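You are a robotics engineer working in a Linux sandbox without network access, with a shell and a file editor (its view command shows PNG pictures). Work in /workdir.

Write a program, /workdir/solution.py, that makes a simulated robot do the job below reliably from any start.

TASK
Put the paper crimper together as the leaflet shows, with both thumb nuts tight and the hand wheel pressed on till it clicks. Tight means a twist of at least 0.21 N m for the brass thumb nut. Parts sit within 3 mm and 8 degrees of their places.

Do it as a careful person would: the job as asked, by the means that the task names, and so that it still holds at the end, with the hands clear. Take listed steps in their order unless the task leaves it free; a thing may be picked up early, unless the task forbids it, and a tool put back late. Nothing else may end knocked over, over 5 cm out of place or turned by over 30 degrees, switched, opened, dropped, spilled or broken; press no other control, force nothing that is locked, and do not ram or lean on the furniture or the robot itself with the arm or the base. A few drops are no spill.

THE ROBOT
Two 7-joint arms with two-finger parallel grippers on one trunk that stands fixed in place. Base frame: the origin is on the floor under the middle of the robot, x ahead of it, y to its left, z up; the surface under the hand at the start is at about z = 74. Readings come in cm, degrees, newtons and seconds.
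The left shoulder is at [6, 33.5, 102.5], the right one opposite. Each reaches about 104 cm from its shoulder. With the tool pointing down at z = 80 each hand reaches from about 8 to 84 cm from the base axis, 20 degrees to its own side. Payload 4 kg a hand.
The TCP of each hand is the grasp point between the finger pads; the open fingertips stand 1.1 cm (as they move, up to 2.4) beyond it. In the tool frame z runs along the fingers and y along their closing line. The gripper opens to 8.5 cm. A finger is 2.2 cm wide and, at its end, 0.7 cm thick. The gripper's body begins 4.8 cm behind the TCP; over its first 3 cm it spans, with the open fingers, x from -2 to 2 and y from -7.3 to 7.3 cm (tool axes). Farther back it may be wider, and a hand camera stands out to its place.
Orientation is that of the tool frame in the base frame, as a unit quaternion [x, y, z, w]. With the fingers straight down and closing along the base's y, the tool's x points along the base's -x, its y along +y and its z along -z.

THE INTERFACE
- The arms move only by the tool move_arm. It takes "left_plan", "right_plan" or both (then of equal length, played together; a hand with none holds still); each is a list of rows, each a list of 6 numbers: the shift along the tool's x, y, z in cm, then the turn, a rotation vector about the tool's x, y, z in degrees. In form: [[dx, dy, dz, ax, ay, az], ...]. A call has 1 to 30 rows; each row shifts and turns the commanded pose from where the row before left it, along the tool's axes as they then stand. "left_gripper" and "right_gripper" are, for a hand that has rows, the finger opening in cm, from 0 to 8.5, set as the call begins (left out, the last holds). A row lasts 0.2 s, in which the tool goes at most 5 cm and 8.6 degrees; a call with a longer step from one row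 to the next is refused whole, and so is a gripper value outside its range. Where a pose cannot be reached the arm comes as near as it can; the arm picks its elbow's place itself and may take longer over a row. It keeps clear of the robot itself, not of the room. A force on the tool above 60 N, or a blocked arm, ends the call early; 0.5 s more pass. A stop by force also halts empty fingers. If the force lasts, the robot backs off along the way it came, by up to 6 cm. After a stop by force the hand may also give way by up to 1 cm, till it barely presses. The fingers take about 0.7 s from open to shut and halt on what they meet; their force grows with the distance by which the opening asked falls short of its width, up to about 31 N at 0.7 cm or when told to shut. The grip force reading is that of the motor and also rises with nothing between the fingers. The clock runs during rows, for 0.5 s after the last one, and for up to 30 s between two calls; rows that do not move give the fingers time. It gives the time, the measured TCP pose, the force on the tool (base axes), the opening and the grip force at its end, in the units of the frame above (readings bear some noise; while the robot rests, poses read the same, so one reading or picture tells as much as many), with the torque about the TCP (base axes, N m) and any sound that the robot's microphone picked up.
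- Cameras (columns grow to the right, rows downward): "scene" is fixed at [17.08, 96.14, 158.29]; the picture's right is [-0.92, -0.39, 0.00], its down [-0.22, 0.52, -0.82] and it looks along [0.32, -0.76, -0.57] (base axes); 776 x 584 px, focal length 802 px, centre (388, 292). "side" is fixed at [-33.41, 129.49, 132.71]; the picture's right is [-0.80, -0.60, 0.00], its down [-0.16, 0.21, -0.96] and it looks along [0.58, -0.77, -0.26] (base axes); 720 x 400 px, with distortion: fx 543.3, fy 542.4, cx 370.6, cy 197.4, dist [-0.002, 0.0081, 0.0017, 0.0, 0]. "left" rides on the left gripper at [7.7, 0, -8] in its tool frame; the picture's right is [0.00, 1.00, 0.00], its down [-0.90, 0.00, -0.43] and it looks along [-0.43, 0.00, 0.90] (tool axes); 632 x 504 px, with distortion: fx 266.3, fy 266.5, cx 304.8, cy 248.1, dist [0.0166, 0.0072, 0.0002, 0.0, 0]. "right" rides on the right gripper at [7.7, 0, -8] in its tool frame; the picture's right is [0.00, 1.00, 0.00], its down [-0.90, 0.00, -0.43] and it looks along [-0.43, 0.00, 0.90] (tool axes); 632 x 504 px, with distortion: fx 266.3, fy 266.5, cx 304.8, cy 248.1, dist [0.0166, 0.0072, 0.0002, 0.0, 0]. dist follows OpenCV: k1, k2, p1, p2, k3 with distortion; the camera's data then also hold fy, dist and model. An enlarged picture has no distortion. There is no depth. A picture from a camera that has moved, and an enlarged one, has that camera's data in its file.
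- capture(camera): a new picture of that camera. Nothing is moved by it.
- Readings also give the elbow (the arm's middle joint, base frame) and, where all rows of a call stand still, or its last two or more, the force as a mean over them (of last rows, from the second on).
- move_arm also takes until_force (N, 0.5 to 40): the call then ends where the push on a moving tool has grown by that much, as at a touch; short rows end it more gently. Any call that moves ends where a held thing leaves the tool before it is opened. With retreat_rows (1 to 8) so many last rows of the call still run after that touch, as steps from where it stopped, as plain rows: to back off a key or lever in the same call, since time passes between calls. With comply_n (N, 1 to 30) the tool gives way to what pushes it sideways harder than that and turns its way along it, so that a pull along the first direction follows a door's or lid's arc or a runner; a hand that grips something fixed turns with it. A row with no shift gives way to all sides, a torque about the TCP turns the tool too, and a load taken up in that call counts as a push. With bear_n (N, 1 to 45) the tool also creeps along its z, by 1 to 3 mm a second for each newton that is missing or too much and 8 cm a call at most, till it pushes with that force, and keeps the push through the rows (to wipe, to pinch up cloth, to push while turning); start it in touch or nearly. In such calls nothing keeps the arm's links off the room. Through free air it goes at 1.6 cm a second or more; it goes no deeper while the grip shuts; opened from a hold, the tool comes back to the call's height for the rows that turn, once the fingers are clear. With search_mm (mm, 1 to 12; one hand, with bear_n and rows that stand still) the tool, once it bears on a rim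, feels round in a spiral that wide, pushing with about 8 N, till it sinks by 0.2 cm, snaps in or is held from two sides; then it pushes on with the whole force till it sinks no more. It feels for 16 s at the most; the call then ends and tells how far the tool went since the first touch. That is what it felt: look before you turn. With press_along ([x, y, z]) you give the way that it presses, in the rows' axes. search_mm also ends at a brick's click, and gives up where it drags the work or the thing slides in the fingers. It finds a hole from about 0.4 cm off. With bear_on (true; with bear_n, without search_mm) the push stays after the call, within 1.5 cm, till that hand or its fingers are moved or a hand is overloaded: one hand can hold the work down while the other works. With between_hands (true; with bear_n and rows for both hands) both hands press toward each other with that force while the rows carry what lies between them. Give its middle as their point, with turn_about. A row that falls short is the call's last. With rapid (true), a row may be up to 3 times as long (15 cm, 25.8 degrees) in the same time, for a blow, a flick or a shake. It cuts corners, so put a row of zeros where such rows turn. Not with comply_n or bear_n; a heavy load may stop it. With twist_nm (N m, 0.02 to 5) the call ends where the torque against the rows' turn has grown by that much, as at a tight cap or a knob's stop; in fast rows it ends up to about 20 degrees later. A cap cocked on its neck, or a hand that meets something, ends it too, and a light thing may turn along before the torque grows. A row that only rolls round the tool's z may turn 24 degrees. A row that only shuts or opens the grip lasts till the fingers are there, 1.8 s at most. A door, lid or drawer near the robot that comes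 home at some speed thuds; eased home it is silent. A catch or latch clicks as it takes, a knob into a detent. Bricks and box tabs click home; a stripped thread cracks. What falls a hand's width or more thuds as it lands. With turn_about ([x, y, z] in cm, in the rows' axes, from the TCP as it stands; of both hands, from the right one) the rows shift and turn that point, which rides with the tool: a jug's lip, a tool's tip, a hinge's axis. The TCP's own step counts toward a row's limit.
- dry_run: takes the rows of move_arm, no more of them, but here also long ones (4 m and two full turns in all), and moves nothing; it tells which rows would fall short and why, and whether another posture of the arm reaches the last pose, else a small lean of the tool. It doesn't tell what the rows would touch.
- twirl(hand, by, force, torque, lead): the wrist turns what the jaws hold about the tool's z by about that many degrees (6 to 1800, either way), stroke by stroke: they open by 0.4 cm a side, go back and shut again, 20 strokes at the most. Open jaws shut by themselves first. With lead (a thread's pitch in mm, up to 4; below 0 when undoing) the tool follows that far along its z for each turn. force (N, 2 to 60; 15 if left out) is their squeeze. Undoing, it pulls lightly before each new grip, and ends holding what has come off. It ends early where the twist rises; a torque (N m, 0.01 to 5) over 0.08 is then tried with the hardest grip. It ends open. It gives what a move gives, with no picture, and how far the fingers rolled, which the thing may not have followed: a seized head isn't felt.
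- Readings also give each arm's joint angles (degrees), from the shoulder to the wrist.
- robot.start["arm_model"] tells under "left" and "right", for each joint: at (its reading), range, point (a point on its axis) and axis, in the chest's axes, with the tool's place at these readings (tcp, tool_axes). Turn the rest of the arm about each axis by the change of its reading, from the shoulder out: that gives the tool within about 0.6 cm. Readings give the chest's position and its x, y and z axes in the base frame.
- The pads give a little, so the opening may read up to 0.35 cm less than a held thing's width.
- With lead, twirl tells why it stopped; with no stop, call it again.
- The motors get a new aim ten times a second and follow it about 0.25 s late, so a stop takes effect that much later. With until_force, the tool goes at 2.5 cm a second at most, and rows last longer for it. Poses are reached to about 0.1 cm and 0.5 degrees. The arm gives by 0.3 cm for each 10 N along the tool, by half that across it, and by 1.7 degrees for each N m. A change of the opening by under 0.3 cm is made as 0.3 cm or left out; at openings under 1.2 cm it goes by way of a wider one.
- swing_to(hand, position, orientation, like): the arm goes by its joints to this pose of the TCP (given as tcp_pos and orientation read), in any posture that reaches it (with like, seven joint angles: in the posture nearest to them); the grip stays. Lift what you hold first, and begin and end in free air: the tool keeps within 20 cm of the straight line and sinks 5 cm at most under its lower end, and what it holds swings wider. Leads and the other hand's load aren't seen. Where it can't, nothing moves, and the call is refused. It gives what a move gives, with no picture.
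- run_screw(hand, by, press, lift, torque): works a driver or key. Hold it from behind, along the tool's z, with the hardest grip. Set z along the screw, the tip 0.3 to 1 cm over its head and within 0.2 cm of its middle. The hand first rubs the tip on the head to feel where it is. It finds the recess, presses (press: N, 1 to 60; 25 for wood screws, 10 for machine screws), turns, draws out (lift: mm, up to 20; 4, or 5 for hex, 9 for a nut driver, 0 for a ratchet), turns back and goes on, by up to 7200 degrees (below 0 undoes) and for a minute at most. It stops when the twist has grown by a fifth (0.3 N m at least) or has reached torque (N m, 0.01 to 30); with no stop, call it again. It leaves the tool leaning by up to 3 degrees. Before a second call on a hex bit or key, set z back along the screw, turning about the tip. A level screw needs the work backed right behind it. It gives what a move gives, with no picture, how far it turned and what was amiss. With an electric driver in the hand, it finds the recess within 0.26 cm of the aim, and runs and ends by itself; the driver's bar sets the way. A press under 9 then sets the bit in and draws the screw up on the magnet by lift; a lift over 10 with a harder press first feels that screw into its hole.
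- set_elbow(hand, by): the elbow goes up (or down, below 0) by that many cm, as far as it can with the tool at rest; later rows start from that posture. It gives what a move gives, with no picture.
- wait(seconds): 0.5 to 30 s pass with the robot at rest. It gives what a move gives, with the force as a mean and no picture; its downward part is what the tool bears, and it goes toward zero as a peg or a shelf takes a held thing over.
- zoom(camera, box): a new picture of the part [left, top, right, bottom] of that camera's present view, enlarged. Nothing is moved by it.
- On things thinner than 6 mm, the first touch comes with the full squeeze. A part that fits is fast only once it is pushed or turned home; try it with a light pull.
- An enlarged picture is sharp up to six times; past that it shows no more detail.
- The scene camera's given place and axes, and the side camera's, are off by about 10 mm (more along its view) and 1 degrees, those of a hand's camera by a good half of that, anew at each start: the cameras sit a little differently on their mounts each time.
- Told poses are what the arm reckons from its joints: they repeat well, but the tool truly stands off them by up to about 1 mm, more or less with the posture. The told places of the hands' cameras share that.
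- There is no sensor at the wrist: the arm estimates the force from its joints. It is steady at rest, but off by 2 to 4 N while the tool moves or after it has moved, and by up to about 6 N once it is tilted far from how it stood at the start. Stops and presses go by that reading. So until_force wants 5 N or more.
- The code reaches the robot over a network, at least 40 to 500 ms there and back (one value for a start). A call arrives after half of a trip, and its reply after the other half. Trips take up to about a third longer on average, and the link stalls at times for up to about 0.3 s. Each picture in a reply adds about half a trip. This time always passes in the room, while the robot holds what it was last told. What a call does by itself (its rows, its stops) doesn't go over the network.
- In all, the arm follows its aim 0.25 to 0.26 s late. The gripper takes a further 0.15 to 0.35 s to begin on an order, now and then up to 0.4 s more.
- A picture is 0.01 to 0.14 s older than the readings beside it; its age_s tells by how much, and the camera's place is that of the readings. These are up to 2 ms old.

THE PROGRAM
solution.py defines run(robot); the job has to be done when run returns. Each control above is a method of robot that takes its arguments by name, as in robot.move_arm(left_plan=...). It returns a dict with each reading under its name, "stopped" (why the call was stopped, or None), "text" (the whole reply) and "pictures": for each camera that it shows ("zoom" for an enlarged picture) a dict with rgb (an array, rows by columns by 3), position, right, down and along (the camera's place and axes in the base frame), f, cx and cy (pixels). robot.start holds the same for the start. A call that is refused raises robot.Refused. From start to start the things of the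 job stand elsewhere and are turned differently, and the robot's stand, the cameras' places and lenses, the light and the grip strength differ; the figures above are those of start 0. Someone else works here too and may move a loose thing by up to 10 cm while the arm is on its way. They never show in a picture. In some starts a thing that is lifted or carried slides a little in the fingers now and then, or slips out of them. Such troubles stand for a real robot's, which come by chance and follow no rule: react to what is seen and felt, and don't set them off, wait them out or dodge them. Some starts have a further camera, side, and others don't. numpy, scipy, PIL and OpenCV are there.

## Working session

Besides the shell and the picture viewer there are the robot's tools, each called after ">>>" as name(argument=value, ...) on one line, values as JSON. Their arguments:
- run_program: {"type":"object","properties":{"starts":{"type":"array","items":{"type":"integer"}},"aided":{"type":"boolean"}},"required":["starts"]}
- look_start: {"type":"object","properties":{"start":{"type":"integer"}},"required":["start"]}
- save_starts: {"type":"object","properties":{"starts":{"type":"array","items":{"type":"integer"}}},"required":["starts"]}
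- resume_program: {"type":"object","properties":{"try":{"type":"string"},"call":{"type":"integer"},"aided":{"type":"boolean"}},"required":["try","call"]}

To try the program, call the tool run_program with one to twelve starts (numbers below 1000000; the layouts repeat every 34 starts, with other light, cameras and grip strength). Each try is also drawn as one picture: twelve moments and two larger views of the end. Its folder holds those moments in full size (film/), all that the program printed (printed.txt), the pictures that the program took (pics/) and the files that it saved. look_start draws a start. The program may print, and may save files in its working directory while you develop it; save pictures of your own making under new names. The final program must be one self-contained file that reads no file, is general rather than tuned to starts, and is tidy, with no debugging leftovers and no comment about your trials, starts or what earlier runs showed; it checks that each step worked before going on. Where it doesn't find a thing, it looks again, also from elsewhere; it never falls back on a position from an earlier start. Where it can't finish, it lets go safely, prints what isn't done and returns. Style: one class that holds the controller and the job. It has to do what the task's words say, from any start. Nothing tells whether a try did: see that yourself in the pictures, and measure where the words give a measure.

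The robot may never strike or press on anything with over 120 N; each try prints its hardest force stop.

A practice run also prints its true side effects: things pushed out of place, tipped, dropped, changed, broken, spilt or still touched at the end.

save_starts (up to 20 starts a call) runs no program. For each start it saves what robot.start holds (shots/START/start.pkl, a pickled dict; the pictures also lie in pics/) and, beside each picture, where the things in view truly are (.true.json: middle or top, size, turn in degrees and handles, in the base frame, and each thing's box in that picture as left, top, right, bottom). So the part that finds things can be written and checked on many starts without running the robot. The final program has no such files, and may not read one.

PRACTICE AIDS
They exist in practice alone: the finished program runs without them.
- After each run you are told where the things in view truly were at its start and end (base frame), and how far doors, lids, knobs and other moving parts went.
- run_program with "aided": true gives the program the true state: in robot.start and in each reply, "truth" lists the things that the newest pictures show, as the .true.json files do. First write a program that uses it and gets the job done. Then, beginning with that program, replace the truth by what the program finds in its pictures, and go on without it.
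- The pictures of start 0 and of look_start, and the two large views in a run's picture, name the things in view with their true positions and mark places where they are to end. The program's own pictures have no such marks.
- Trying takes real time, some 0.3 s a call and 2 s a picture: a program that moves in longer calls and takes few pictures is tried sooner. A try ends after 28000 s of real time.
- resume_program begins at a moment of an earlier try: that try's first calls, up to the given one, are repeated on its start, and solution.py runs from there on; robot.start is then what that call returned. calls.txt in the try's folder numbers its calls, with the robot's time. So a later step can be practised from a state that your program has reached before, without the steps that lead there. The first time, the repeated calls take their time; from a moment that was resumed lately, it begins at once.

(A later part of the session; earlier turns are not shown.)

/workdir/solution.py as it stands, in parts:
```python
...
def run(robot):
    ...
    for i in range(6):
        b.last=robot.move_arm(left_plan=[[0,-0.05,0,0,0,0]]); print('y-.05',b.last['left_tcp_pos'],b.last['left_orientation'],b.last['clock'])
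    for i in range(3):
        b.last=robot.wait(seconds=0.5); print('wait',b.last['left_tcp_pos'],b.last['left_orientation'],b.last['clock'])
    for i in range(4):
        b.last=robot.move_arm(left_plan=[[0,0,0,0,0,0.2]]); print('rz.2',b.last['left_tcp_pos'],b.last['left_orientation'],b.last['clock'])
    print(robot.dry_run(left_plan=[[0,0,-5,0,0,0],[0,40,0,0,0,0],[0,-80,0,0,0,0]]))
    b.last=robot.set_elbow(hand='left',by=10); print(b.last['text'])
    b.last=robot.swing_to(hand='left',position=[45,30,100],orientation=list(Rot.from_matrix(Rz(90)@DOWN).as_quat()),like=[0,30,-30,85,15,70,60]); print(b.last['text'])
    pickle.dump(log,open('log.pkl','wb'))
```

View /workdir/v/a.png

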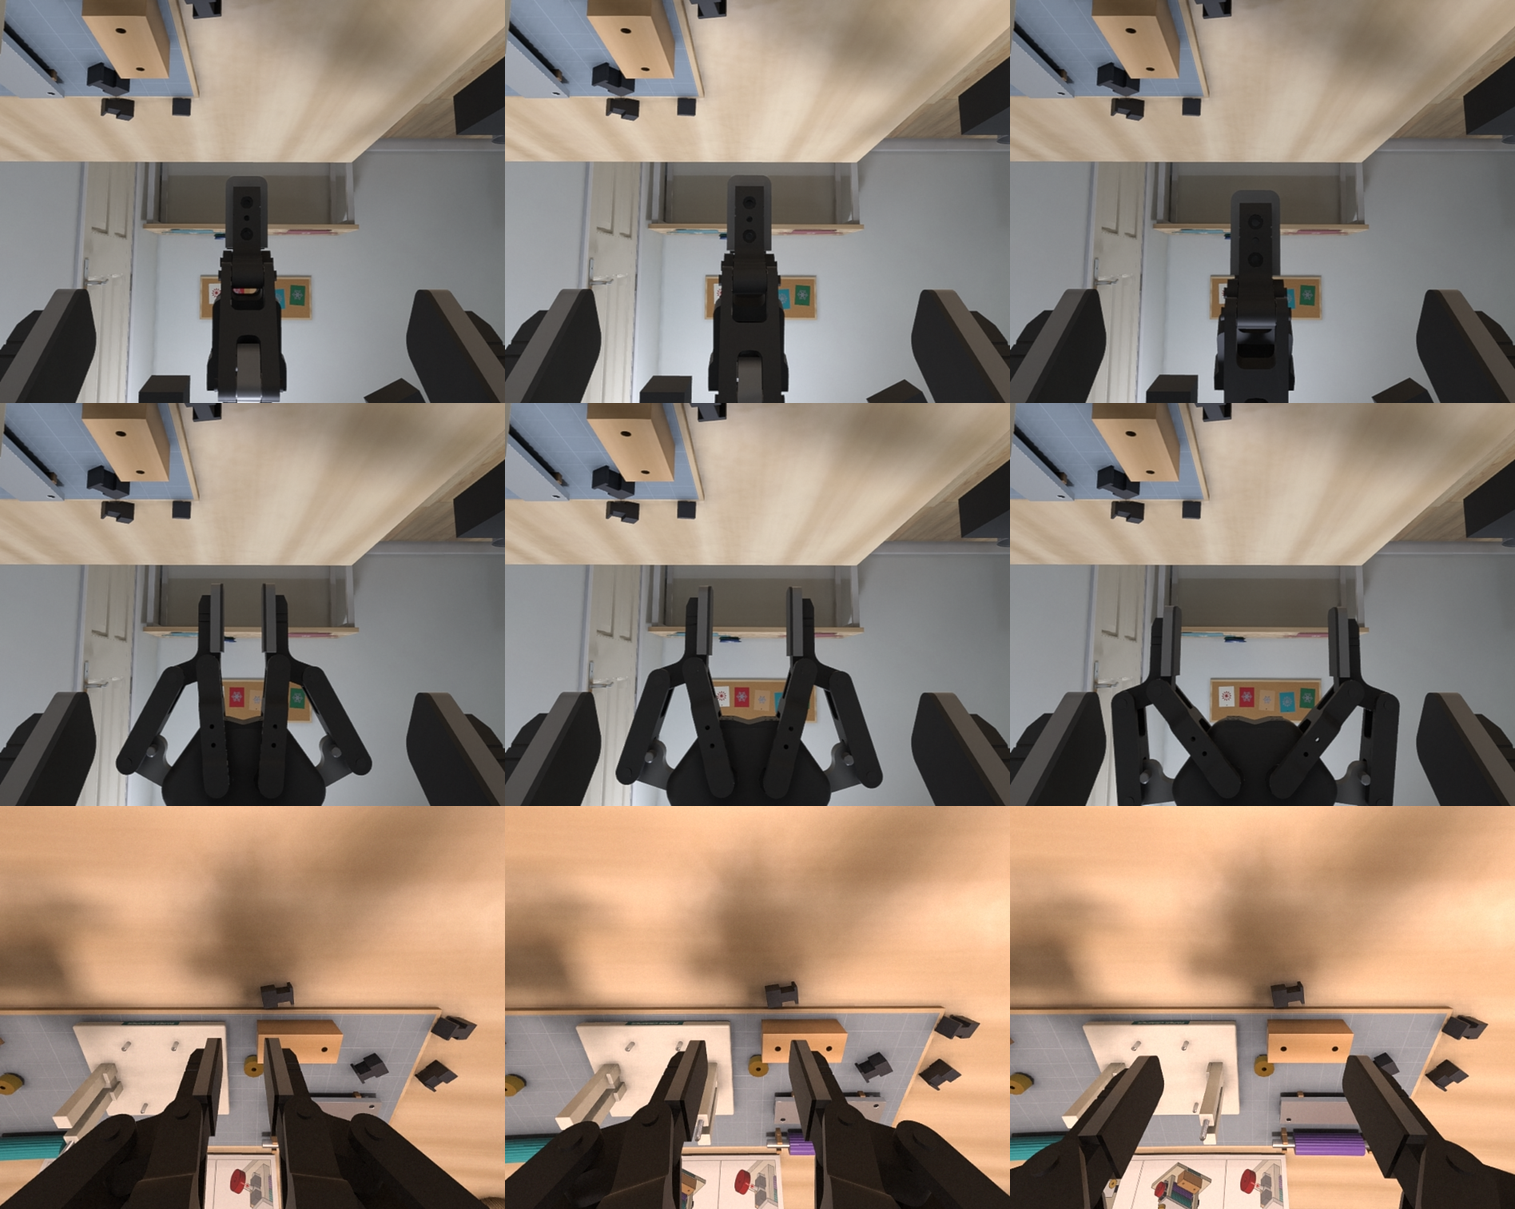

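```bash
mkdir -p /workdir/src; cd /workdir; cat > src/a_geom.py <<'E'
from types import SimpleNamespace as Record

import cv2
import numpy as np
from scipy.spatial.transform import Rotation

EX, EY, EZ = np.eye(3)


# ---------------------------------------------------------------- poses (4 x 4, cm)

def pose(position=(0, 0, 0), rotation=np.eye(3)):
    T = np.eye(4)
    T[:3, :3], T[:3, 3] = rotation, position
    return T


def shift(x=0.0, y=0.0, z=0.0):
    return pose((x, y, z))


def turn(axis, degrees):
    return pose(rotation=Rotation.from_rotvec(np.radians(degrees) * np.asarray(axis, float)).as_matrix())


def inverse(T):
    return pose(-T[:3, :3].T @ T[:3, 3], T[:3, :3].T)


def apply(T, points):
    return np.asarray(points, float) @ T[:3, :3].T + T[:3, 3]


def nudged(T, twist):
    """T shifted by twist[:3] and turned about its own origin by twist[3:] (radians), in the outer axes."""
    return pose(T[:3, 3] + twist[:3], Rotation.from_rotvec(twist[3:]).as_matrix() @ T[:3, :3])


def offset(A, B):
    """The twist that nudges A onto B."""
    return np.r_[B[:3, 3] - A[:3, 3], Rotation.from_matrix(B[:3, :3] @ A[:3, :3].T).as_rotvec()]


def gap(A, B):
    """Distance (cm) and angle (degrees) between two poses."""
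    twist = offset(A, B)
    return np.linalg.norm(twist[:3]), np.degrees(np.linalg.norm(twist[3:]))


def unit(v):
    return v / np.maximum(np.linalg.norm(v, axis=-1, keepdims=True), 1e-12)


def dot(a, b):
    return (a * b).sum(-1)


# ---------------------------------------------------------------- shapes

def box(xs, ys, zs, rounding=0.0):
    low, high = np.sort(np.array([xs, ys, zs], float), axis=1).T
    return Record(kind="box", low=low, high=high, rounding=rounding,
                  planes=np.r_[np.c_[np.eye(3), -high], np.c_[-np.eye(3), low]])


def rod(start, end, radius, sides=0):
    """A cylinder, or a prism with that many sides and its corners at the radius."""
    start, end = np.array(start, float), np.array(end, float)
    axis = unit(end - start)
    u = unit(np.cross(axis, EZ if abs(axis[2]) < 0.9 else EY))
    v = np.cross(axis, u)
    n = sides or 12
    angles = np.arange(n) * 2 * np.pi / n
    normals = np.outer(np.cos(angles), u) + np.outer(np.sin(angles), v)
    planes = np.r_[np.c_[normals, -normals @ start - radius * np.cos(np.pi / n)],
                   [[*axis, -axis @ end], [*-axis, axis @ start]]]
    return Record(kind="rod", start=start, end=end, axis=axis, u=u, v=v, radius=radius, sides=sides,
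                  normals=normals, planes=planes)


def hull(planes):
    """Convex bodies, each given by its planes, packed for distance and sight tests."""
    return Record(planes=np.concatenate(planes), starts=np.cumsum([0] + [len(p) for p in planes[:-1]]))


def placed(shape, T, margin=0.0):
    """The planes of a shape's solids at a pose, grown by a margin."""
    back = inverse(T)
    return [solid.planes @ back - [0, 0, 0, margin] for solid in shape.solids]


def distance(bodies, points):
    """How far each point is outside the nearest body; below zero inside it."""
    heights = points @ bodies.planes[:, :3].T + bodies.planes[:, 3]
    return np.maximum.reduceat(heights, bodies.starts, axis=-1).min(-1)


def hidden(bodies, points, eye):
    """Whether a body lies between each point and the eye."""
    a = points @ bodies.planes[:, :3].T + bodies.planes[:, 3]
    b = bodies.planes[:, :3] @ eye + bodies.planes[:, 3]
    t = a / np.where(np.abs(a - b) < 1e-9, 1e-9, a - b)
    enter = np.maximum.reduceat(np.where(a > 0, np.where(b > 0, 2, t), 0), bodies.starts, axis=1)
    leave = np.minimum.reduceat(np.where((a <= 0) & (b > 0), t, 1), bodies.starts, axis=1)
    return (enter < leave).any(1)


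def line_marks(start, end, a, b, rounding, step):
    """Marks along an edge between two faces: rows of place, tangent, both face normals and rounding."""
    length = np.linalg.norm(end - start)
    n = max(1, round(length / step))
    points = start + np.outer((np.arange(n) + 0.75) / (n + 0.5), end - start)
    return np.c_[points, np.tile(np.r_[(end - start) / length, a, b, rounding], (n, 1))]


def ring_marks(centre, normal, radius, step, hole=False):
    """Marks round the rim of a disc or of a hole."""
    ring = rod(centre, np.add(centre, normal), radius)
    n = max(12, round(2 * np.pi * radius / step))
    angles = np.arange(n) * 2 * np.pi / n
    out = np.outer(np.cos(angles), ring.u) + np.outer(np.sin(angles), ring.v)
    face = np.tile(ring.axis, (n, 1))
    return np.c_[centre + radius * out, np.cross(face, out), face, face if hole else out, np.zeros(n)]


def solid_marks(solid, step):
    if solid.kind == "box":
        for k in range(3):
            i, j = (k + 1) % 3, (k + 2) % 3
            for si, sj in ((-1, -1), (-1, 1), (1, -1), (1, 1)):
                a, b = si * np.eye(3)[i], sj * np.eye(3)[j]
                start = np.where(a + b > 0, solid.high, solid.low)
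                end = np.where(np.eye(3)[k] > 0, solid.high, start)
                yield line_marks(start, end, a, b, solid.rounding, step)
        return
    for centre, normal in ((solid.start, -solid.axis), (solid.end, solid.axis)):
        if not solid.sides:
            yield ring_marks(centre, normal, solid.radius, step)
            continue
        for side in solid.normals:
            middle = centre + side * solid.radius * np.cos(np.pi / solid.sides)
            half = np.cross(normal, side) * solid.radius * np.sin(np.pi / solid.sides)
            yield line_marks(middle - half, middle + half, normal, side, 0, step)
    for a, b in zip(solid.normals[:solid.sides], np.roll(solid.normals, 1, axis=0)):
        corner = unit(a + b) * solid.radius
        yield line_marks(solid.start + corner, solid.end + corner, a, b, 0, step)


def shape(solids, holes=(), step=0.4):
    """A rigid thing: convex solids, with marks on the edges where its surface folds outward."""
    bodies = hull([solid.planes for solid in solids])
    marks = np.concatenate([m for solid in solids for m in solid_marks(solid, step)])
    P, A, B = marks[:, :3], marks[:, 6:9], marks[:, 9:12]
    marks = marks[(distance(bodies, P + 0.02 * A - 0.05 * B) > 0) & (distance(bodies, P + 0.02 * B - 0.05 * A) > 0)]
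    corners = marks[:, :3]
    marks = np.concatenate([marks] + [ring_marks(np.array(c, float), n, r, step / 2, True) for c, n, r in holes])
    core = hull([solid.planes + [0, 0, 0, 0.03 + 0.3 * getattr(solid, "rounding", 0)] for solid in solids])
    return Record(solids=solids, marks=marks, corners=corners, core=core, step=step, bodies=bodies)
E
cat > src/b_vision.py <<'E'


# ---------------------------------------------------------------- fitting shapes to pictures

def project(view, points):
    local = apply(inverse(view.camera), points)
    return local[..., :2] / np.maximum(local[..., 2:], 1e-3) * view.f + view.centre


def cast(view, pixels, height):
    """Where the rays through pixels meet the level plane at that height."""
    rays = np.c_[(np.atleast_2d(pixels) - view.centre) / view.f, np.ones(len(np.atleast_2d(pixels)))]
    rays = rays @ view.camera[:3, :3].T
    return view.camera[:3, 3] + rays * ((height - view.camera[2, 3]) / np.minimum(rays[:, 2:], -1e-3))


def sample(image, pixels):
    flat = pixels.reshape(len(pixels), -1, 2).astype(np.float32)
    values = cv2.remap(image, flat, None, cv2.INTER_LINEAR, borderMode=cv2.BORDER_REPLICATE)
    return values.reshape(pixels.shape[:-1] + image.shape[2:])


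def outline(form, T, view, blockers=None):
    """The points of a shape's edges that a view shows, with their outward directions in the picture."""
    eye = apply(inverse(T), view.camera[:3, 3])
    P, tangent, A, B, rounding = np.split(form.marks, [3, 6, 9, 12], axis=1)
    ray = unit(eye - P)
    facing = np.c_[dot(A, ray), dot(B, ray)]
    rim = facing.min(1) < 0
    across = unit(np.cross(tangent, ray))
    across *= np.sign(dot(across, A + B))[:, None]
    P = P + rounding * (np.where(rim[:, None], across, unit(A + B)) - A - B)
    sharp = (dot(A, B) < 0.5) | (dot(A, B) > 0.999)
    keep = (facing.max(1) > 0.12) & (rim | sharp & (facing.min(1) > 0.12))
    rows = [np.c_[P, tangent, across, rim][keep]]
    for solid in form.solids:
        if solid.kind == "rod" and not solid.sides:
            toward = eye - solid.start - solid.axis * ((eye - solid.start) @ solid.axis)
            c = min(solid.radius / np.linalg.norm(toward), 1.0)
            line = line_marks(solid.start, solid.end, EZ, EZ, 0, form.step)[:, :6]
            for side in (-1, 1):
                out = c * unit(toward) + side * np.sqrt(1 - c * c) * np.cross(solid.axis, unit(toward))
                rows.append(np.c_[line[:, :3] + solid.radius * out, line[:, 3:], np.tile([*out, 1], (len(line), 1))])
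    rows = np.concatenate(rows)
    rows = rows[~hidden(form.core, rows[:, :3], eye)]
    points = apply(T, rows[:, :3])
    pixels = project(view, points)
    along = project(view, apply(T, rows[:, :3] + 0.01 * rows[:, 3:6])) - pixels
    outward = project(view, apply(T, rows[:, :3] + 0.01 * rows[:, 6:9])) - pixels
    normals = unit(along[:, ::-1] * [1, -1])
    normals *= np.where(dot(normals, outward) < 0, -1, 1)[:, None]
    depth = (points - view.camera[:3, 3]) @ view.camera[:3, 2]
    keep = ((pixels > 4) & (pixels < np.array(view.rgb.shape[1::-1]) - 5)).all(1) & (depth > 2)
    keep &= np.linalg.norm(along, axis=1) * depth / view.f > 0.0025
    if blockers is not None and keep.any():
        keep[keep] = ~hidden(blockers, points[keep], view.camera[:3, 3])
    return Record(points=points[keep], pixels=pixels[keep], normals=normals[keep], rim=rows[keep, 9] > 0,
                  scale=view.f / depth[keep])


def match_edges(view, seen, reach):
    """For each outline point, how far along its normal (px) the likeliest edge lies, and how clear that is."""
    span = np.maximum(reach * seen.scale, 2.5)
    stride = max(1.0, span.max() / 16)
    steps = np.arange(-np.ceil(span.max() / stride) - 2, np.ceil(span.max() / stride) + 3) * stride
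    sideways = seen.normals[:, ::-1] * [1, -1] * np.clip(0.05 * seen.scale, 0.8, 3)[:, None]
    grid = (seen.pixels[:, None, None] + steps[None, :, None, None] * seen.normals[:, None, None]
            + np.arange(-2, 3)[None, None, :, None] * sideways[:, None, None])
    profile = sample(view.smooth, grid).mean(2)
    slope = np.linalg.norm(profile[:, 2:] - profile[:, :-2], axis=2)
    left, middle, right = slope[:, :-2], slope[:, 1:-1], slope[:, 2:]
    place = steps[2:-2] + stride * 0.5 * (right - left) / np.maximum(2 * middle - left - right, 1e-6)
    clarity = np.where((middle >= left) & (middle > right), middle / (middle + 0.05), 0)
    merit = clarity ** 2 * np.exp(-0.5 * (place / (0.7 * span[:, None])) ** 2)
    best = (np.arange(len(merit)), merit.argmax(1))
    return np.where(merit[best] > 0, place[best], 0), np.where(merit[best] > 0, clarity[best], 0), span


def edge_equations(form, T, view, blockers, reach):
    """Weighted equations (cm) that pull a shape's outline onto a picture's edges, or None if it isn't in sight."""
    seen = outline(form, T, view, blockers)
    if len(seen.points) < 6:
        return None
    miss, clarity, span = match_edges(view, seen, reach)
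    local = apply(inverse(view.camera), seen.points)
    pull = np.c_[seen.normals, -dot(seen.normals, local[:, :2]) / local[:, 2]] @ view.camera[:3, :3].T
    weight = clarity * np.where(seen.rim, 1, 0.7) / np.sqrt(1 + (miss / (0.35 * span)) ** 2)
    weight /= np.maximum(0.03, 0.25 * span / seen.scale)
    close = np.abs(miss) < np.maximum(1.2, 0.05 * seen.scale)
    return Record(points=seen.points, pull=pull * weight[:, None], miss=miss / seen.scale * weight,
                  agree=close * np.minimum(1, clarity / 0.5), rim=seen.rim)


def about(equations, centre):
    """How the equations answer to a twist of the shape about a point."""
    return np.c_[equations.pull, np.cross(equations.points - centre, equations.pull)]


def stiffness(sigmas):
    """Weights of a prior, from its spreads along three axes (cm) and about them (degrees)."""
    return np.diag(1 / (np.array(sigmas, float) * np.repeat([1, np.pi / 180], 3)) ** 2)


def fit(form, T, sights, sigmas=(1, 1, 1, 15, 15, 15), reach=0.5, axes=np.eye(3)):
    """Refine a pose on the edges in the sights (view and blockers). Gives it with the share of edges that agree."""
    spin = np.kron(np.eye(2), axes)
    prior, guess, agree = spin @ stiffness(sigmas) @ spin.T, T, []
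    for width in np.r_[np.geomspace(reach, min(reach, 0.08), 7), 0.06, 0.06]:
        H, g, agree = prior.copy(), prior @ offset(T, guess), []
        for view, blockers in sights:
            equations = edge_equations(form, T, view, blockers, width)
            if equations is not None:
                J = about(equations, T[:3, 3])
                H, g = H + J.T @ J, g + J.T @ equations.miss
                agree.append(equations.agree)
        if not agree:
            return T, 0.0
        T = nudged(T, np.linalg.solve(H + stiffness([width] * 3 + [40 * width] * 3), g))
    return T, float(np.concatenate(agree).mean())


def make_view(picture, correction=np.eye(4)):
    axes = Rotation.from_matrix(np.array([picture["right"], picture["down"], picture["along"]]).T).as_matrix()
    told = pose(picture["position"], axes)
    rgb = np.asarray(picture["rgb"])
    return Record(told=told, camera=told @ correction, f=picture["f"], centre=np.array([picture["cx"], picture["cy"]]) - 0.5,
                  rgb=rgb, smooth=cv2.GaussianBlur(np.sqrt(rgb.astype(np.float32) / 255), (0, 0), 0.8))
E
cat > dev.py <<'E'
import sys,pickle,glob,json,os
import numpy as np
np.set_printoptions(precision=3,suppress=True,linewidth=200)
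from PIL import Image
for _f in sorted(glob.glob('/workdir/src/*.py')): exec(compile(open(_f).read(),_f,'exec'))
def draw(view,items,scale=1):
    im=cv2.resize(view.rgb,None,fx=scale,fy=scale,interpolation=cv2.INTER_CUBIC) if scale!=1 else view.rgb.copy()
    for it in items:
        s=outline(it[0],it[1],view,it[2] if len(it)>2 else None)
        if len(s.points)<1: continue
        miss,cl,_=match_edges(view,s,0.06)
        ok=(np.abs(miss)<np.maximum(1.2,0.05*s.scale))&(cl>.25)
        for p,o in zip(s.pixels,ok): cv2.circle(im,tuple(np.round(((p+.5)*scale-.5)*16).astype(int)),20,(0,255,0) if o else (255,0,0),-1,cv2.LINE_AA,4)
    return im
def sheet(ims,out,cols=2,scale=1):
    ims=[cv2.resize(i,None,fx=scale,fy=scale,interpolation=cv2.INTER_AREA) if scale!=1 else i for i in ims]
    h=max(i.shape[0] for i in ims);w=max(i.shape[1] for i in ims)
    M=np.zeros((h*((len(ims)+cols-1)//cols),w*cols,3),np.uint8)
    for k,i in enumerate(ims): M[h*(k//cols):h*(k//cols)+i.shape[0],w*(k%cols):w*(k%cols)+i.shape[1]]=i
    Image.fromarray(M).save(out)
def ypr(T): return np.r_[T[:3,3],Rotation.from_matrix(T[:3,:3]).as_euler('xyz',degrees=True)]
E
cat > t1.py <<'E'
from dev import *
log=pickle.load(open('runs/006_start0/log.pkl','rb'))
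V={n:make_view(r['pictures']['zoom']) for n,h,k,r in log if k=='zoom'}
D=dict(bx=8,by=9.3,bz=1.0,px0=.7,px1=2.3,py0=6.0,py1=7.4,pz=9.0,sx=1.5,sy=6.7,sz=11,sr=.3,gx=5.55,gy=3,gz=2.3,gr=.28,ly=5.6,lz=2.8,fz=2.2,rb=.1,rp=.08)
def frame(d):
    d=Record(**d); S=[box((-d.bx,d.bx),(-d.by,d.by),(0,d.bz),d.rb)]
    for b in(-1,1):
        S+=[rod((-b*d.sx,b*d.sy,d.pz),(-b*d.sx,b*d.sy,d.sz),d.sr),box((-d.px0,d.px0),(b*d.py0,b*d.py1),(0,d.fz),d.rp)]
        for a in(-1,1):
            S+=[box((a*d.px0,a*d.px1),(b*d.py0,b*d.py1),(0,d.pz),d.rp),box((a*d.px0,a*d.px1),(b*d.ly,b*d.py0),(0,d.lz),d.rp),rod((a*d.gx,b*d.gy,0),(a*d.gx,b*d.gy,d.gz),d.gr)]
    return shape(S)
if __name__=='__main__':
    F=frame(D); ims=[]
    for n in ['frameR0','frameR1','frameR2','frameR3','frameL0','frameL1','frameL2','frameL3']:
        T=shift(64.5,-6.5,74.9)
        for reach in (1.5,0.5): T,q=fit(F,T,[(V[n],None)],(2,2,2,1,1,2),reach)
        print(n,ypr(T),q); ims.append(draw(V[n],[(F,T)]))
    sheet(ims[:4],'v/a.png',2,1)
E
time python3 t1.py
```

```text
frameR0 [64.854 -6.055 75.214  0.222 -0.208  0.164] 0.6491267681121826
frameR1 [64.438 -5.97  75.199  0.357  0.167  0.196] 0.7702229619026184
frameR2 [64.347 -6.    75.326  0.431 -0.068  0.376] 0.6464505791664124
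frameR3 [64.751 -6.07  75.378  0.202 -0.345  0.342] 0.6817150712013245
frameL0 [64.186 -6.323 75.379 -1.496 -1.308 -0.348] 0.45825862884521484
frameL1 [63.778 -6.267 76.558  0.02   0.425  0.173] 0.7045620679855347
frameL2 [63.586 -5.66  76.185  0.116  0.158  0.144] 0.5832766890525818
frameL3 [63.127 -6.567 75.908 -0.064  0.043  0.207] 0.7125729322433472
real	0m2.800s
user	0m2.379s
sys	0m0.277s
```

View /workdir/v/a.png

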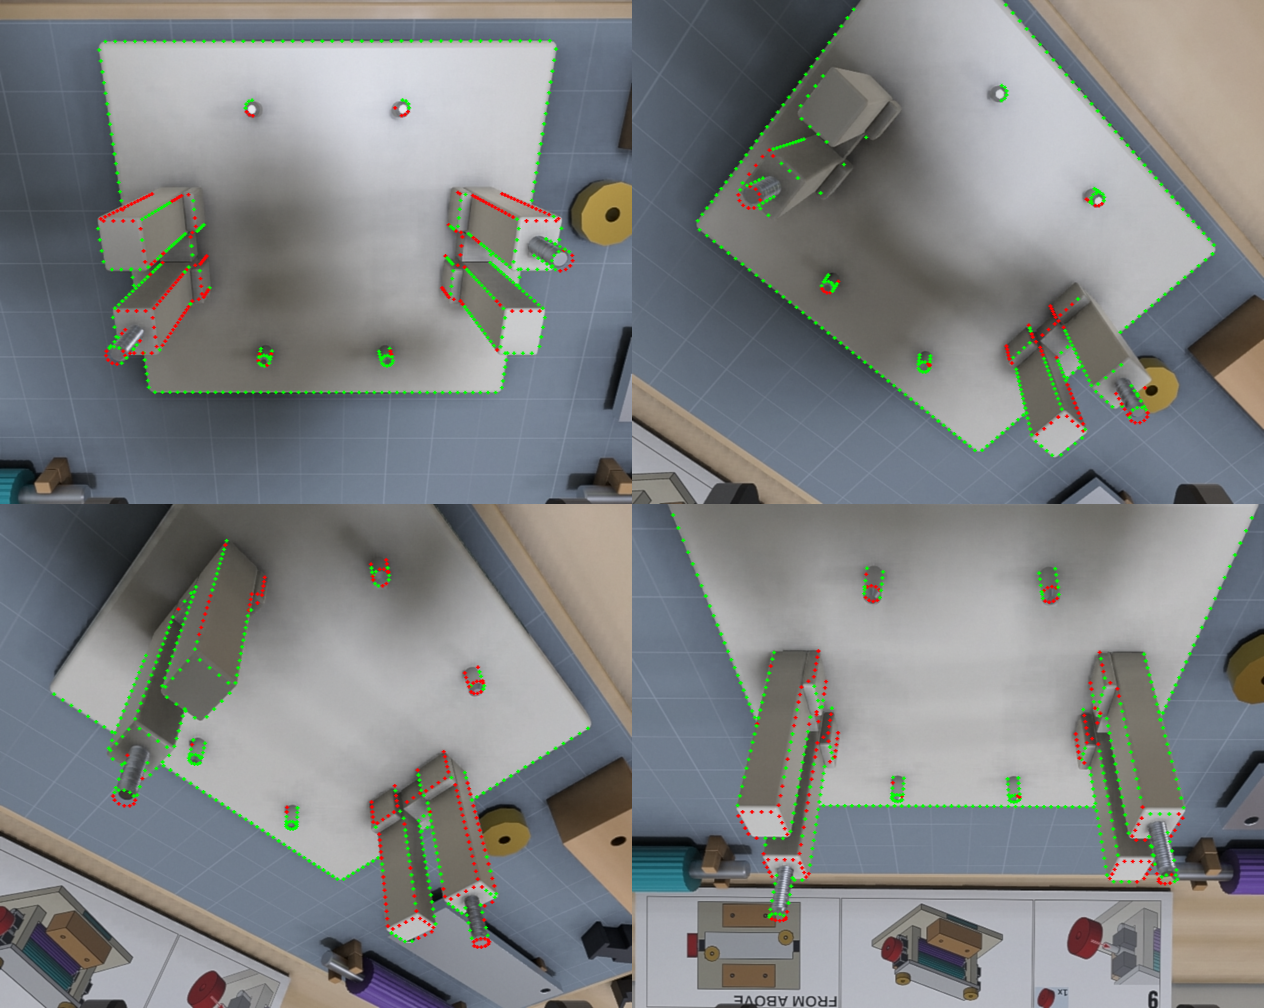

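```bash
cd /workdir; sed -i 's/keep = (facing.max(1) > 0.12) & (rim | sharp & (facing.min(1) > 0.12))/keep = (facing.max(1) > 0.02) \& (rim | sharp \& (facing.min(1) > 0.06))/' src/b_vision.py
cat >> dev.py <<'E'
def escore(form,T,view,bl=None):
    s=outline(form,T,view,bl)
    if len(s.points)<3: return np.zeros(0)
    g=np.linalg.norm(sample(view.smooth,s.pixels+s.normals)-sample(view.smooth,s.pixels-s.normals),axis=1)
    return np.sqrt(g)
def tune(make,D,free,views,Ts,rounds=4,span=0.25,sig=(1,1,1,5,5,5)):
    for it in range(rounds):
        F=make(D)
        for i,v in enumerate(views): Ts[i],q=fit(F,Ts[i],[(v,None)],sig,0.3 if it<2 else .15)
        for k in free:
            xs=D[k]+np.linspace(-1,1,13)*span*(0.3 if k[0]=='r' else 1)
            sc=[]
            for x in xs:
                F=make({**D,k:x}); sc.append(np.concatenate([escore(F,T,v) for v,T in zip(views,Ts)]).mean())
            sc=np.convolve(np.pad(sc,1,'edge'),[.25,.5,.25],'valid'); D[k]=round(float(xs[np.argmax(sc)]),3)
        span*=0.6
        print(it,D,flush=True)
    F=make(D)
    for i,v in enumerate(views):
        Ts[i],q=fit(F,Ts[i],[(v,None)],sig,.15); print(ypr(Ts[i]),round(q,2))
    return F
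E
cat > t2.py <<'E'
from t1 import *
names=['frameR0','frameR1','frameR2','frameR3','frameL1','frameL2','frameL3']
views=[V[n] for n in names]; Ts=[]
F=frame(D)
for v in views:
    T=shift(64.5,-6.5,74.9)
    for reach in (1.5,0.5): T,q=fit(F,T,[(v,None)],(2,2,2,1,1,2),reach)
    Ts.append(T)
F=tune(frame,D,[k for k in D if k not in('bx','by','bz','rb','rp')],views,Ts,4,.3)
sheet([draw(v,[(F,T)]) for v,T in list(zip(views,Ts))[:4]],'v/a.png',2,1)
E
time python3 t2.py
```

```text
0 {'bx': 8, 'by': 9.3, 'bz': 1.0, 'px0': 0.65, 'px1': 2.4, 'py0': 6.0, 'py1': 7.4, 'pz': 8.9, 'sx': 1.5, 'sy': 6.7, 'sz': 10.7, 'sr': 0.3, 'gx': 5.5, 'gy': 3.0, 'gz': 2.4, 'gr': 0.28, 'ly': 5.55, 'lz': 3.0, 'fz': 2.5, 'rb': 0.1, 'rp': 0.08}
1 {'bx': 8, 'by': 9.3, 'bz': 1.0, 'px0': 0.65, 'px1': 2.4, 'py0': 6.0, 'py1': 7.4, 'pz': 8.87, 'sx': 1.5, 'sy': 6.7, 'sz': 10.7, 'sr': 0.3, 'gx': 5.5, 'gy': 3.0, 'gz': 2.4, 'gr': 0.31, 'ly': 5.52, 'lz': 3.06, 'fz': 2.5, 'rb': 0.1, 'rp': 0.08}
2 {'bx': 8, 'by': 9.3, 'bz': 1.0, 'px0': 0.65, 'px1': 2.4, 'py0': 6.0, 'py1': 7.4, 'pz': 8.87, 'sx': 1.518, 'sy': 6.7, 'sz': 10.7, 'sr': 0.3, 'gx': 5.5, 'gy': 3.0, 'gz': 2.382, 'gr': 0.292, 'ly': 5.502, 'lz': 3.06, 'fz': 2.5, 'rb': 0.1, 'rp': 0.08}
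3 {'bx': 8, 'by': 9.3, 'bz': 1.0, 'px0': 0.639, 'px1': 2.389, 'py0': 6.0, 'py1': 7.4, 'pz': 8.87, 'sx': 1.518, 'sy': 6.689, 'sz': 10.689, 'sr': 0.3, 'gx': 5.5, 'gy': 3.0, 'gz': 2.382, 'gr': 0.292, 'ly': 5.502, 'lz': 3.071, 'fz': 2.5, 'rb': 0.1, 'rp': 0.08}
[64.855 -6.053 75.227  0.172 -0.18   0.161] 0.86
[64.428 -5.964 75.209  0.262  0.001  0.164] 0.91
[64.353 -6.008 75.329  0.328 -0.016  0.274] 0.83
[64.731 -6.072 75.397  0.186 -0.272  0.306] 0.91
[63.769 -6.266 76.557  0.026  0.257  0.196] 0.9
[63.601 -5.659 76.169  0.071  0.189  0.18 ] 0.9
[63.108 -6.568 75.932 -0.056  0.149  0.168] 0.9
real	0m26.154s
user	0m48.922s
sys	0m0.177s
```

View /workdir/v/a.png

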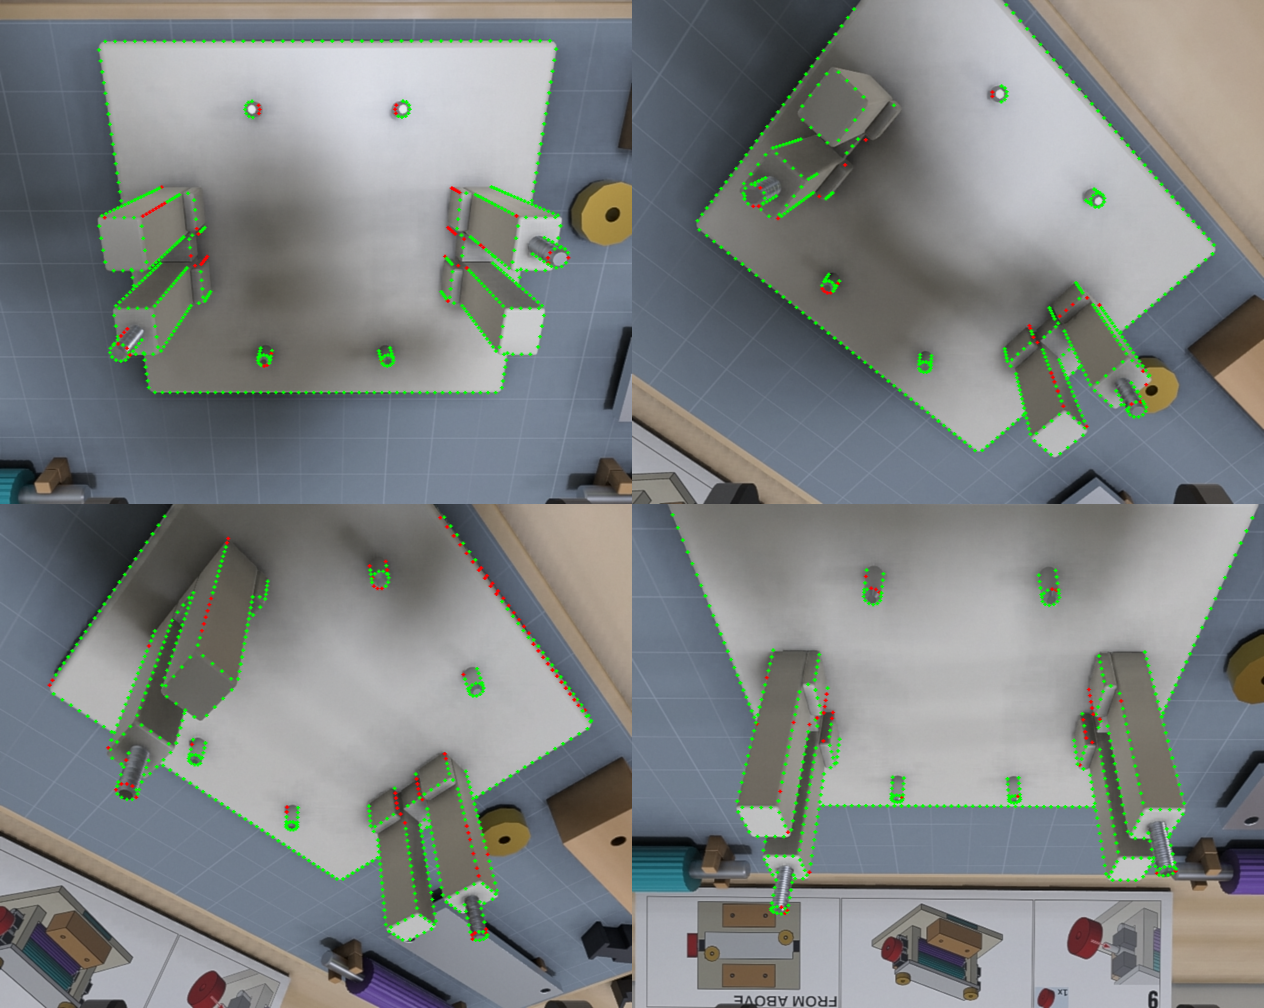

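```bash
cd /workdir; cat >> dev.py <<'E'
def loadpic(path,corr=np.eye(4)):
    c=json.load(open(path[:-4]+'.json')); c['rgb']=np.array(Image.open(path).convert('RGB')); return make_view(c,corr)
E
cat > t3.py <<'E'
from t1 import *
D.update({'bx': 8, 'by': 9.3, 'bz': 1.2, 'px0': 0.64, 'px1': 2.4, 'py0': 6.0, 'py1': 7.4, 'pz': 9.07, 'sx': 1.52, 'sy': 6.7, 'sz': 10.9, 'sr': 0.3, 'gx': 5.5, 'gy': 3.0, 'gz': 2.58, 'gr': 0.3, 'ly': 5.5, 'lz': 3.27, 'fz': 2.7, 'rb': 0.1, 'rp': 0.08})
vs=loadpic('runs/002_start0/pics/006_zoom.png'); F=frame(D)
best=None
for dx in(-2,0,2):
  for dz in(-2,0,2):
    T=shift(64.5+dx,-6.5,74.9+dz)
    for reach in (1.5,0.5): T,q=fit(F,T,[(vs,None)],(3,3,3,1,1,2),reach)
    if best is None or q>best[0]: best=(q,T)
Ts=[best[1]]; 
F=tune(frame,D,['bz','pz','lz','fz','gz','sz','rb','rp','px0','px1'],[vs],Ts,3,.2)
ims=[draw(vs,[(F,Ts[0])])]
def corr(h):
    # crude camera correction from the frame fits
    return None
def bearing(d):
    d=Record(**d); return shape([box((-d.w,d.w),(d.hy,1.85),(-d.h,d.h),d.r),box((-d.n,d.n),(d.fy,d.hy),(-d.h,d.h),d.r),box((-d.w,d.w),(-1.85,d.fy),(-d.h,d.h),d.r)],step=.15)
def start(F,v,T0,sig=(1,1,1,3,3,5),lat=.7):
    best=None
    for dx in(-lat,0,lat):
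      for dy in(-lat,0,lat):
        T,q=fit(F,shift(dx,dy,0)@T0,[(v,None)],sig,.7)
        T,q=fit(F,T,[(v,None)],sig,.3)
        if best is None or q>best[0]: best=(q,T)
    return best[1]
def job(make,D,free,names,T0,span=.15):
    F=make(D); views=[V[n] for n in names]; Ts=[start(F,v,T0) for v in views]
    F=tune(make,D,free,views,Ts,3,span); ims.extend(draw(v,[(F,T)]) for v,T in zip(views[:2],Ts))
L=shift(-.4,.1,1.4); R=shift(.3,.45,.3)
job(bearing,dict(w=1.1,h=.95,hy=.1,fy=-1.5,n=.57,r=.05),['w','h','hy','fy','n','r'],['bear0','bear1','bear2'],shift(-.5,0,1.1)@shift(53,9.1,74.95)@turn(EZ,-170))
job(lambda d:shape([box((-2.1,2.1),(-4.8,4.8),(-1.7,1.7),d['r'])],[((0,s*d['y'],1.7),EZ,d['hr']) for s in(-1,1)]),dict(r=.02,y=3,hr=.37),['y','hr'],['wood0'],L@shift(58.5,11.5,76.6))
job(lambda d:shape([box((-2.4,2.4),(-8,8),(-.4,.4))],[((-s*d['x'],s*d['y'],.4),EZ,d['hr']) for s in(-1,1)]),dict(x=1.52,y=6.7,hr=.38),['x','y','hr'],['bridge0'],L@shift(71.5,17,76.3))
job(lambda d:shape([rod((0,-d['l'],0),(0,d['l'],0),d['R']),rod((0,-9,0),(0,9,0),d['s'])]),dict(l=5.4,R=1.48,s=.6),['l','R','s'],['purple0'],L@shift(78.8,17,76.7))
job(lambda d:shape([rod((0,-d['l'],0),(0,d['l'],0),d['R']),rod((0,-d['e'],0),(0,9,0),d['s']),rod((0,-11.2,0),(0,0,0),d['t'])]),dict(l=5.4,R=1.48,s=.6,e=9.4,t=.45),['l','R','s','e','t'],['teal0'],R@shift(78.8,-29,76.7),.25)
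job(lambda d:shape([rod((0,-d['l'],0),(0,d['l'],0),2.2)],[((0,s*d['l'],0),s*EY,d['hr']) for s in(-1,1)],.2),dict(l=.9,hr=.45),['l','hr'],['wheel1','wheel0'],R@shift(70,-37.4,77.1))
job(lambda d:shape([rod((0,0,-d['h']),(0,0,d['h']),1.4,12)],[((0,0,d['h']),EZ,d['hr'])],.2),dict(h=.75,hr=.33),['h','hr'],['nut1'],R@shift(66.1,-27.9,75.65)@turn(EZ,-127+15))
sheet(ims,'v/a.png',3,.75)
E
time python3 t3.py
```

```text
0 {'bx': 8, 'by': 9.3, 'bz': 1.2, 'px0': 0.607, 'px1': 2.333, 'py0': 6.0, 'py1': 7.4, 'pz': 9.103, 'sx': 1.52, 'sy': 6.7, 'sz': 10.867, 'sr': 0.3, 'gx': 5.5, 'gy': 3.0, 'gz': 2.547, 'gr': 0.3, 'ly': 5.5, 'lz': 3.203, 'fz': 2.733, 'rb': 0.08, 'rp': 0.14}
1 {'bx': 8, 'by': 9.3, 'bz': 1.22, 'px0': 0.607, 'px1': 2.333, 'py0': 6.0, 'py1': 7.4, 'pz': 9.023, 'sx': 1.52, 'sy': 6.7, 'sz': 10.747, 'sr': 0.3, 'gx': 5.5, 'gy': 3.0, 'gz': 2.627, 'gr': 0.3, 'ly': 5.5, 'lz': 3.183, 'fz': 2.693, 'rb': 0.086, 'rp': 0.158}
2 {'bx': 8, 'by': 9.3, 'bz': 1.232, 'px0': 0.595, 'px1': 2.333, 'py0': 6.0, 'py1': 7.4, 'pz': 9.095, 'sx': 1.52, 'sy': 6.7, 'sz': 10.675, 'sr': 0.3, 'gx': 5.5, 'gy': 3.0, 'gz': 2.603, 'gr': 0.3, 'ly': 5.5, 'lz': 3.183, 'fz': 2.705, 'rb': 0.075, 'rp': 0.176}
[61.933 -1.097 76.386 -0.756 -0.26   0.998] 0.44
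0 {'w': 1.1, 'h': 0.95, 'hy': 0.075, 'fy': -1.475, 'n': 0.595, 'r': 0.05}
1 {'w': 1.1, 'h': 0.965, 'hy': 0.075, 'fy': -1.475, 'n': 0.595, 'r': 0.059}
2 {'w': 1.1, 'h': 0.965, 'hy': 0.075, 'fy': -1.466, 'n': 0.595, 'r': 0.051}
[  52.416    8.956   76.169    0.054   -1.576 -170.167] 0.98
[  51.888    8.937   75.74    -0.254   -0.245 -169.922] 0.99
[  52.722   10.017   76.007   -0.654   -0.342 -170.251] 1.0
0 {'r': 0.02, 'y': 3.0, 'hr': 0.37}
1 {'r': 0.02, 'y': 3.015, 'hr': 0.37}
2 {'r': 0.02, 'y': 3.006, 'hr': 0.361}
[57.809 11.432 78.02  -0.034  0.22   0.238] 0.96
0 {'x': 1.52, 'y': 6.7, 'hr': 0.38}
1 {'x': 1.52, 'y': 6.7, 'hr': 0.38}
2 {'x': 1.52, 'y': 6.7, 'hr': 0.38}
[70.809 16.909 77.767  0.047  0.472  0.23 ] 0.98
0 {'l': 5.4, 'R': 1.48, 's': 0.6}
1 {'l': 5.4, 'R': 1.495, 's': 0.6}
2 {'l': 5.409, 'R': 1.495, 's': 0.609}
[77.769 16.947 77.836  0.031  0.002  0.224] 0.95
0 {'l': 5.4, 'R': 1.48, 's': 0.6, 'e': 9.4, 't': 0.367}
1 {'l': 5.4, 'R': 1.505, 's': 0.6, 'e': 9.375, 't': 0.367}
2 {'l': 5.415, 'R': 1.505, 's': 0.6, 'e': 9.375, 't': 0.367}
[ 79.166 -28.571  76.75   -0.064   0.004   0.167] 0.94
0 {'l': 0.9, 'hr': 0.425}
1 {'l': 0.9, 'hr': 0.425}
2 {'l': 0.9, 'hr': 0.425}
[ 70.021 -36.921  77.255   0.257   0.098   0.243] 0.91
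[ 70.265 -36.972  77.232   0.201   0.      0.292] 1.0
0 {'h': 0.75, 'hr': 0.33}
1 {'h': 0.735, 'hr': 0.33}
2 {'h': 0.726, 'hr': 0.33}
[  66.805  -27.476   75.41     6.014    2.422 -112.749] 0.95
real	0m12.937s
user	0m17.898s
sys	0m0.205s
```

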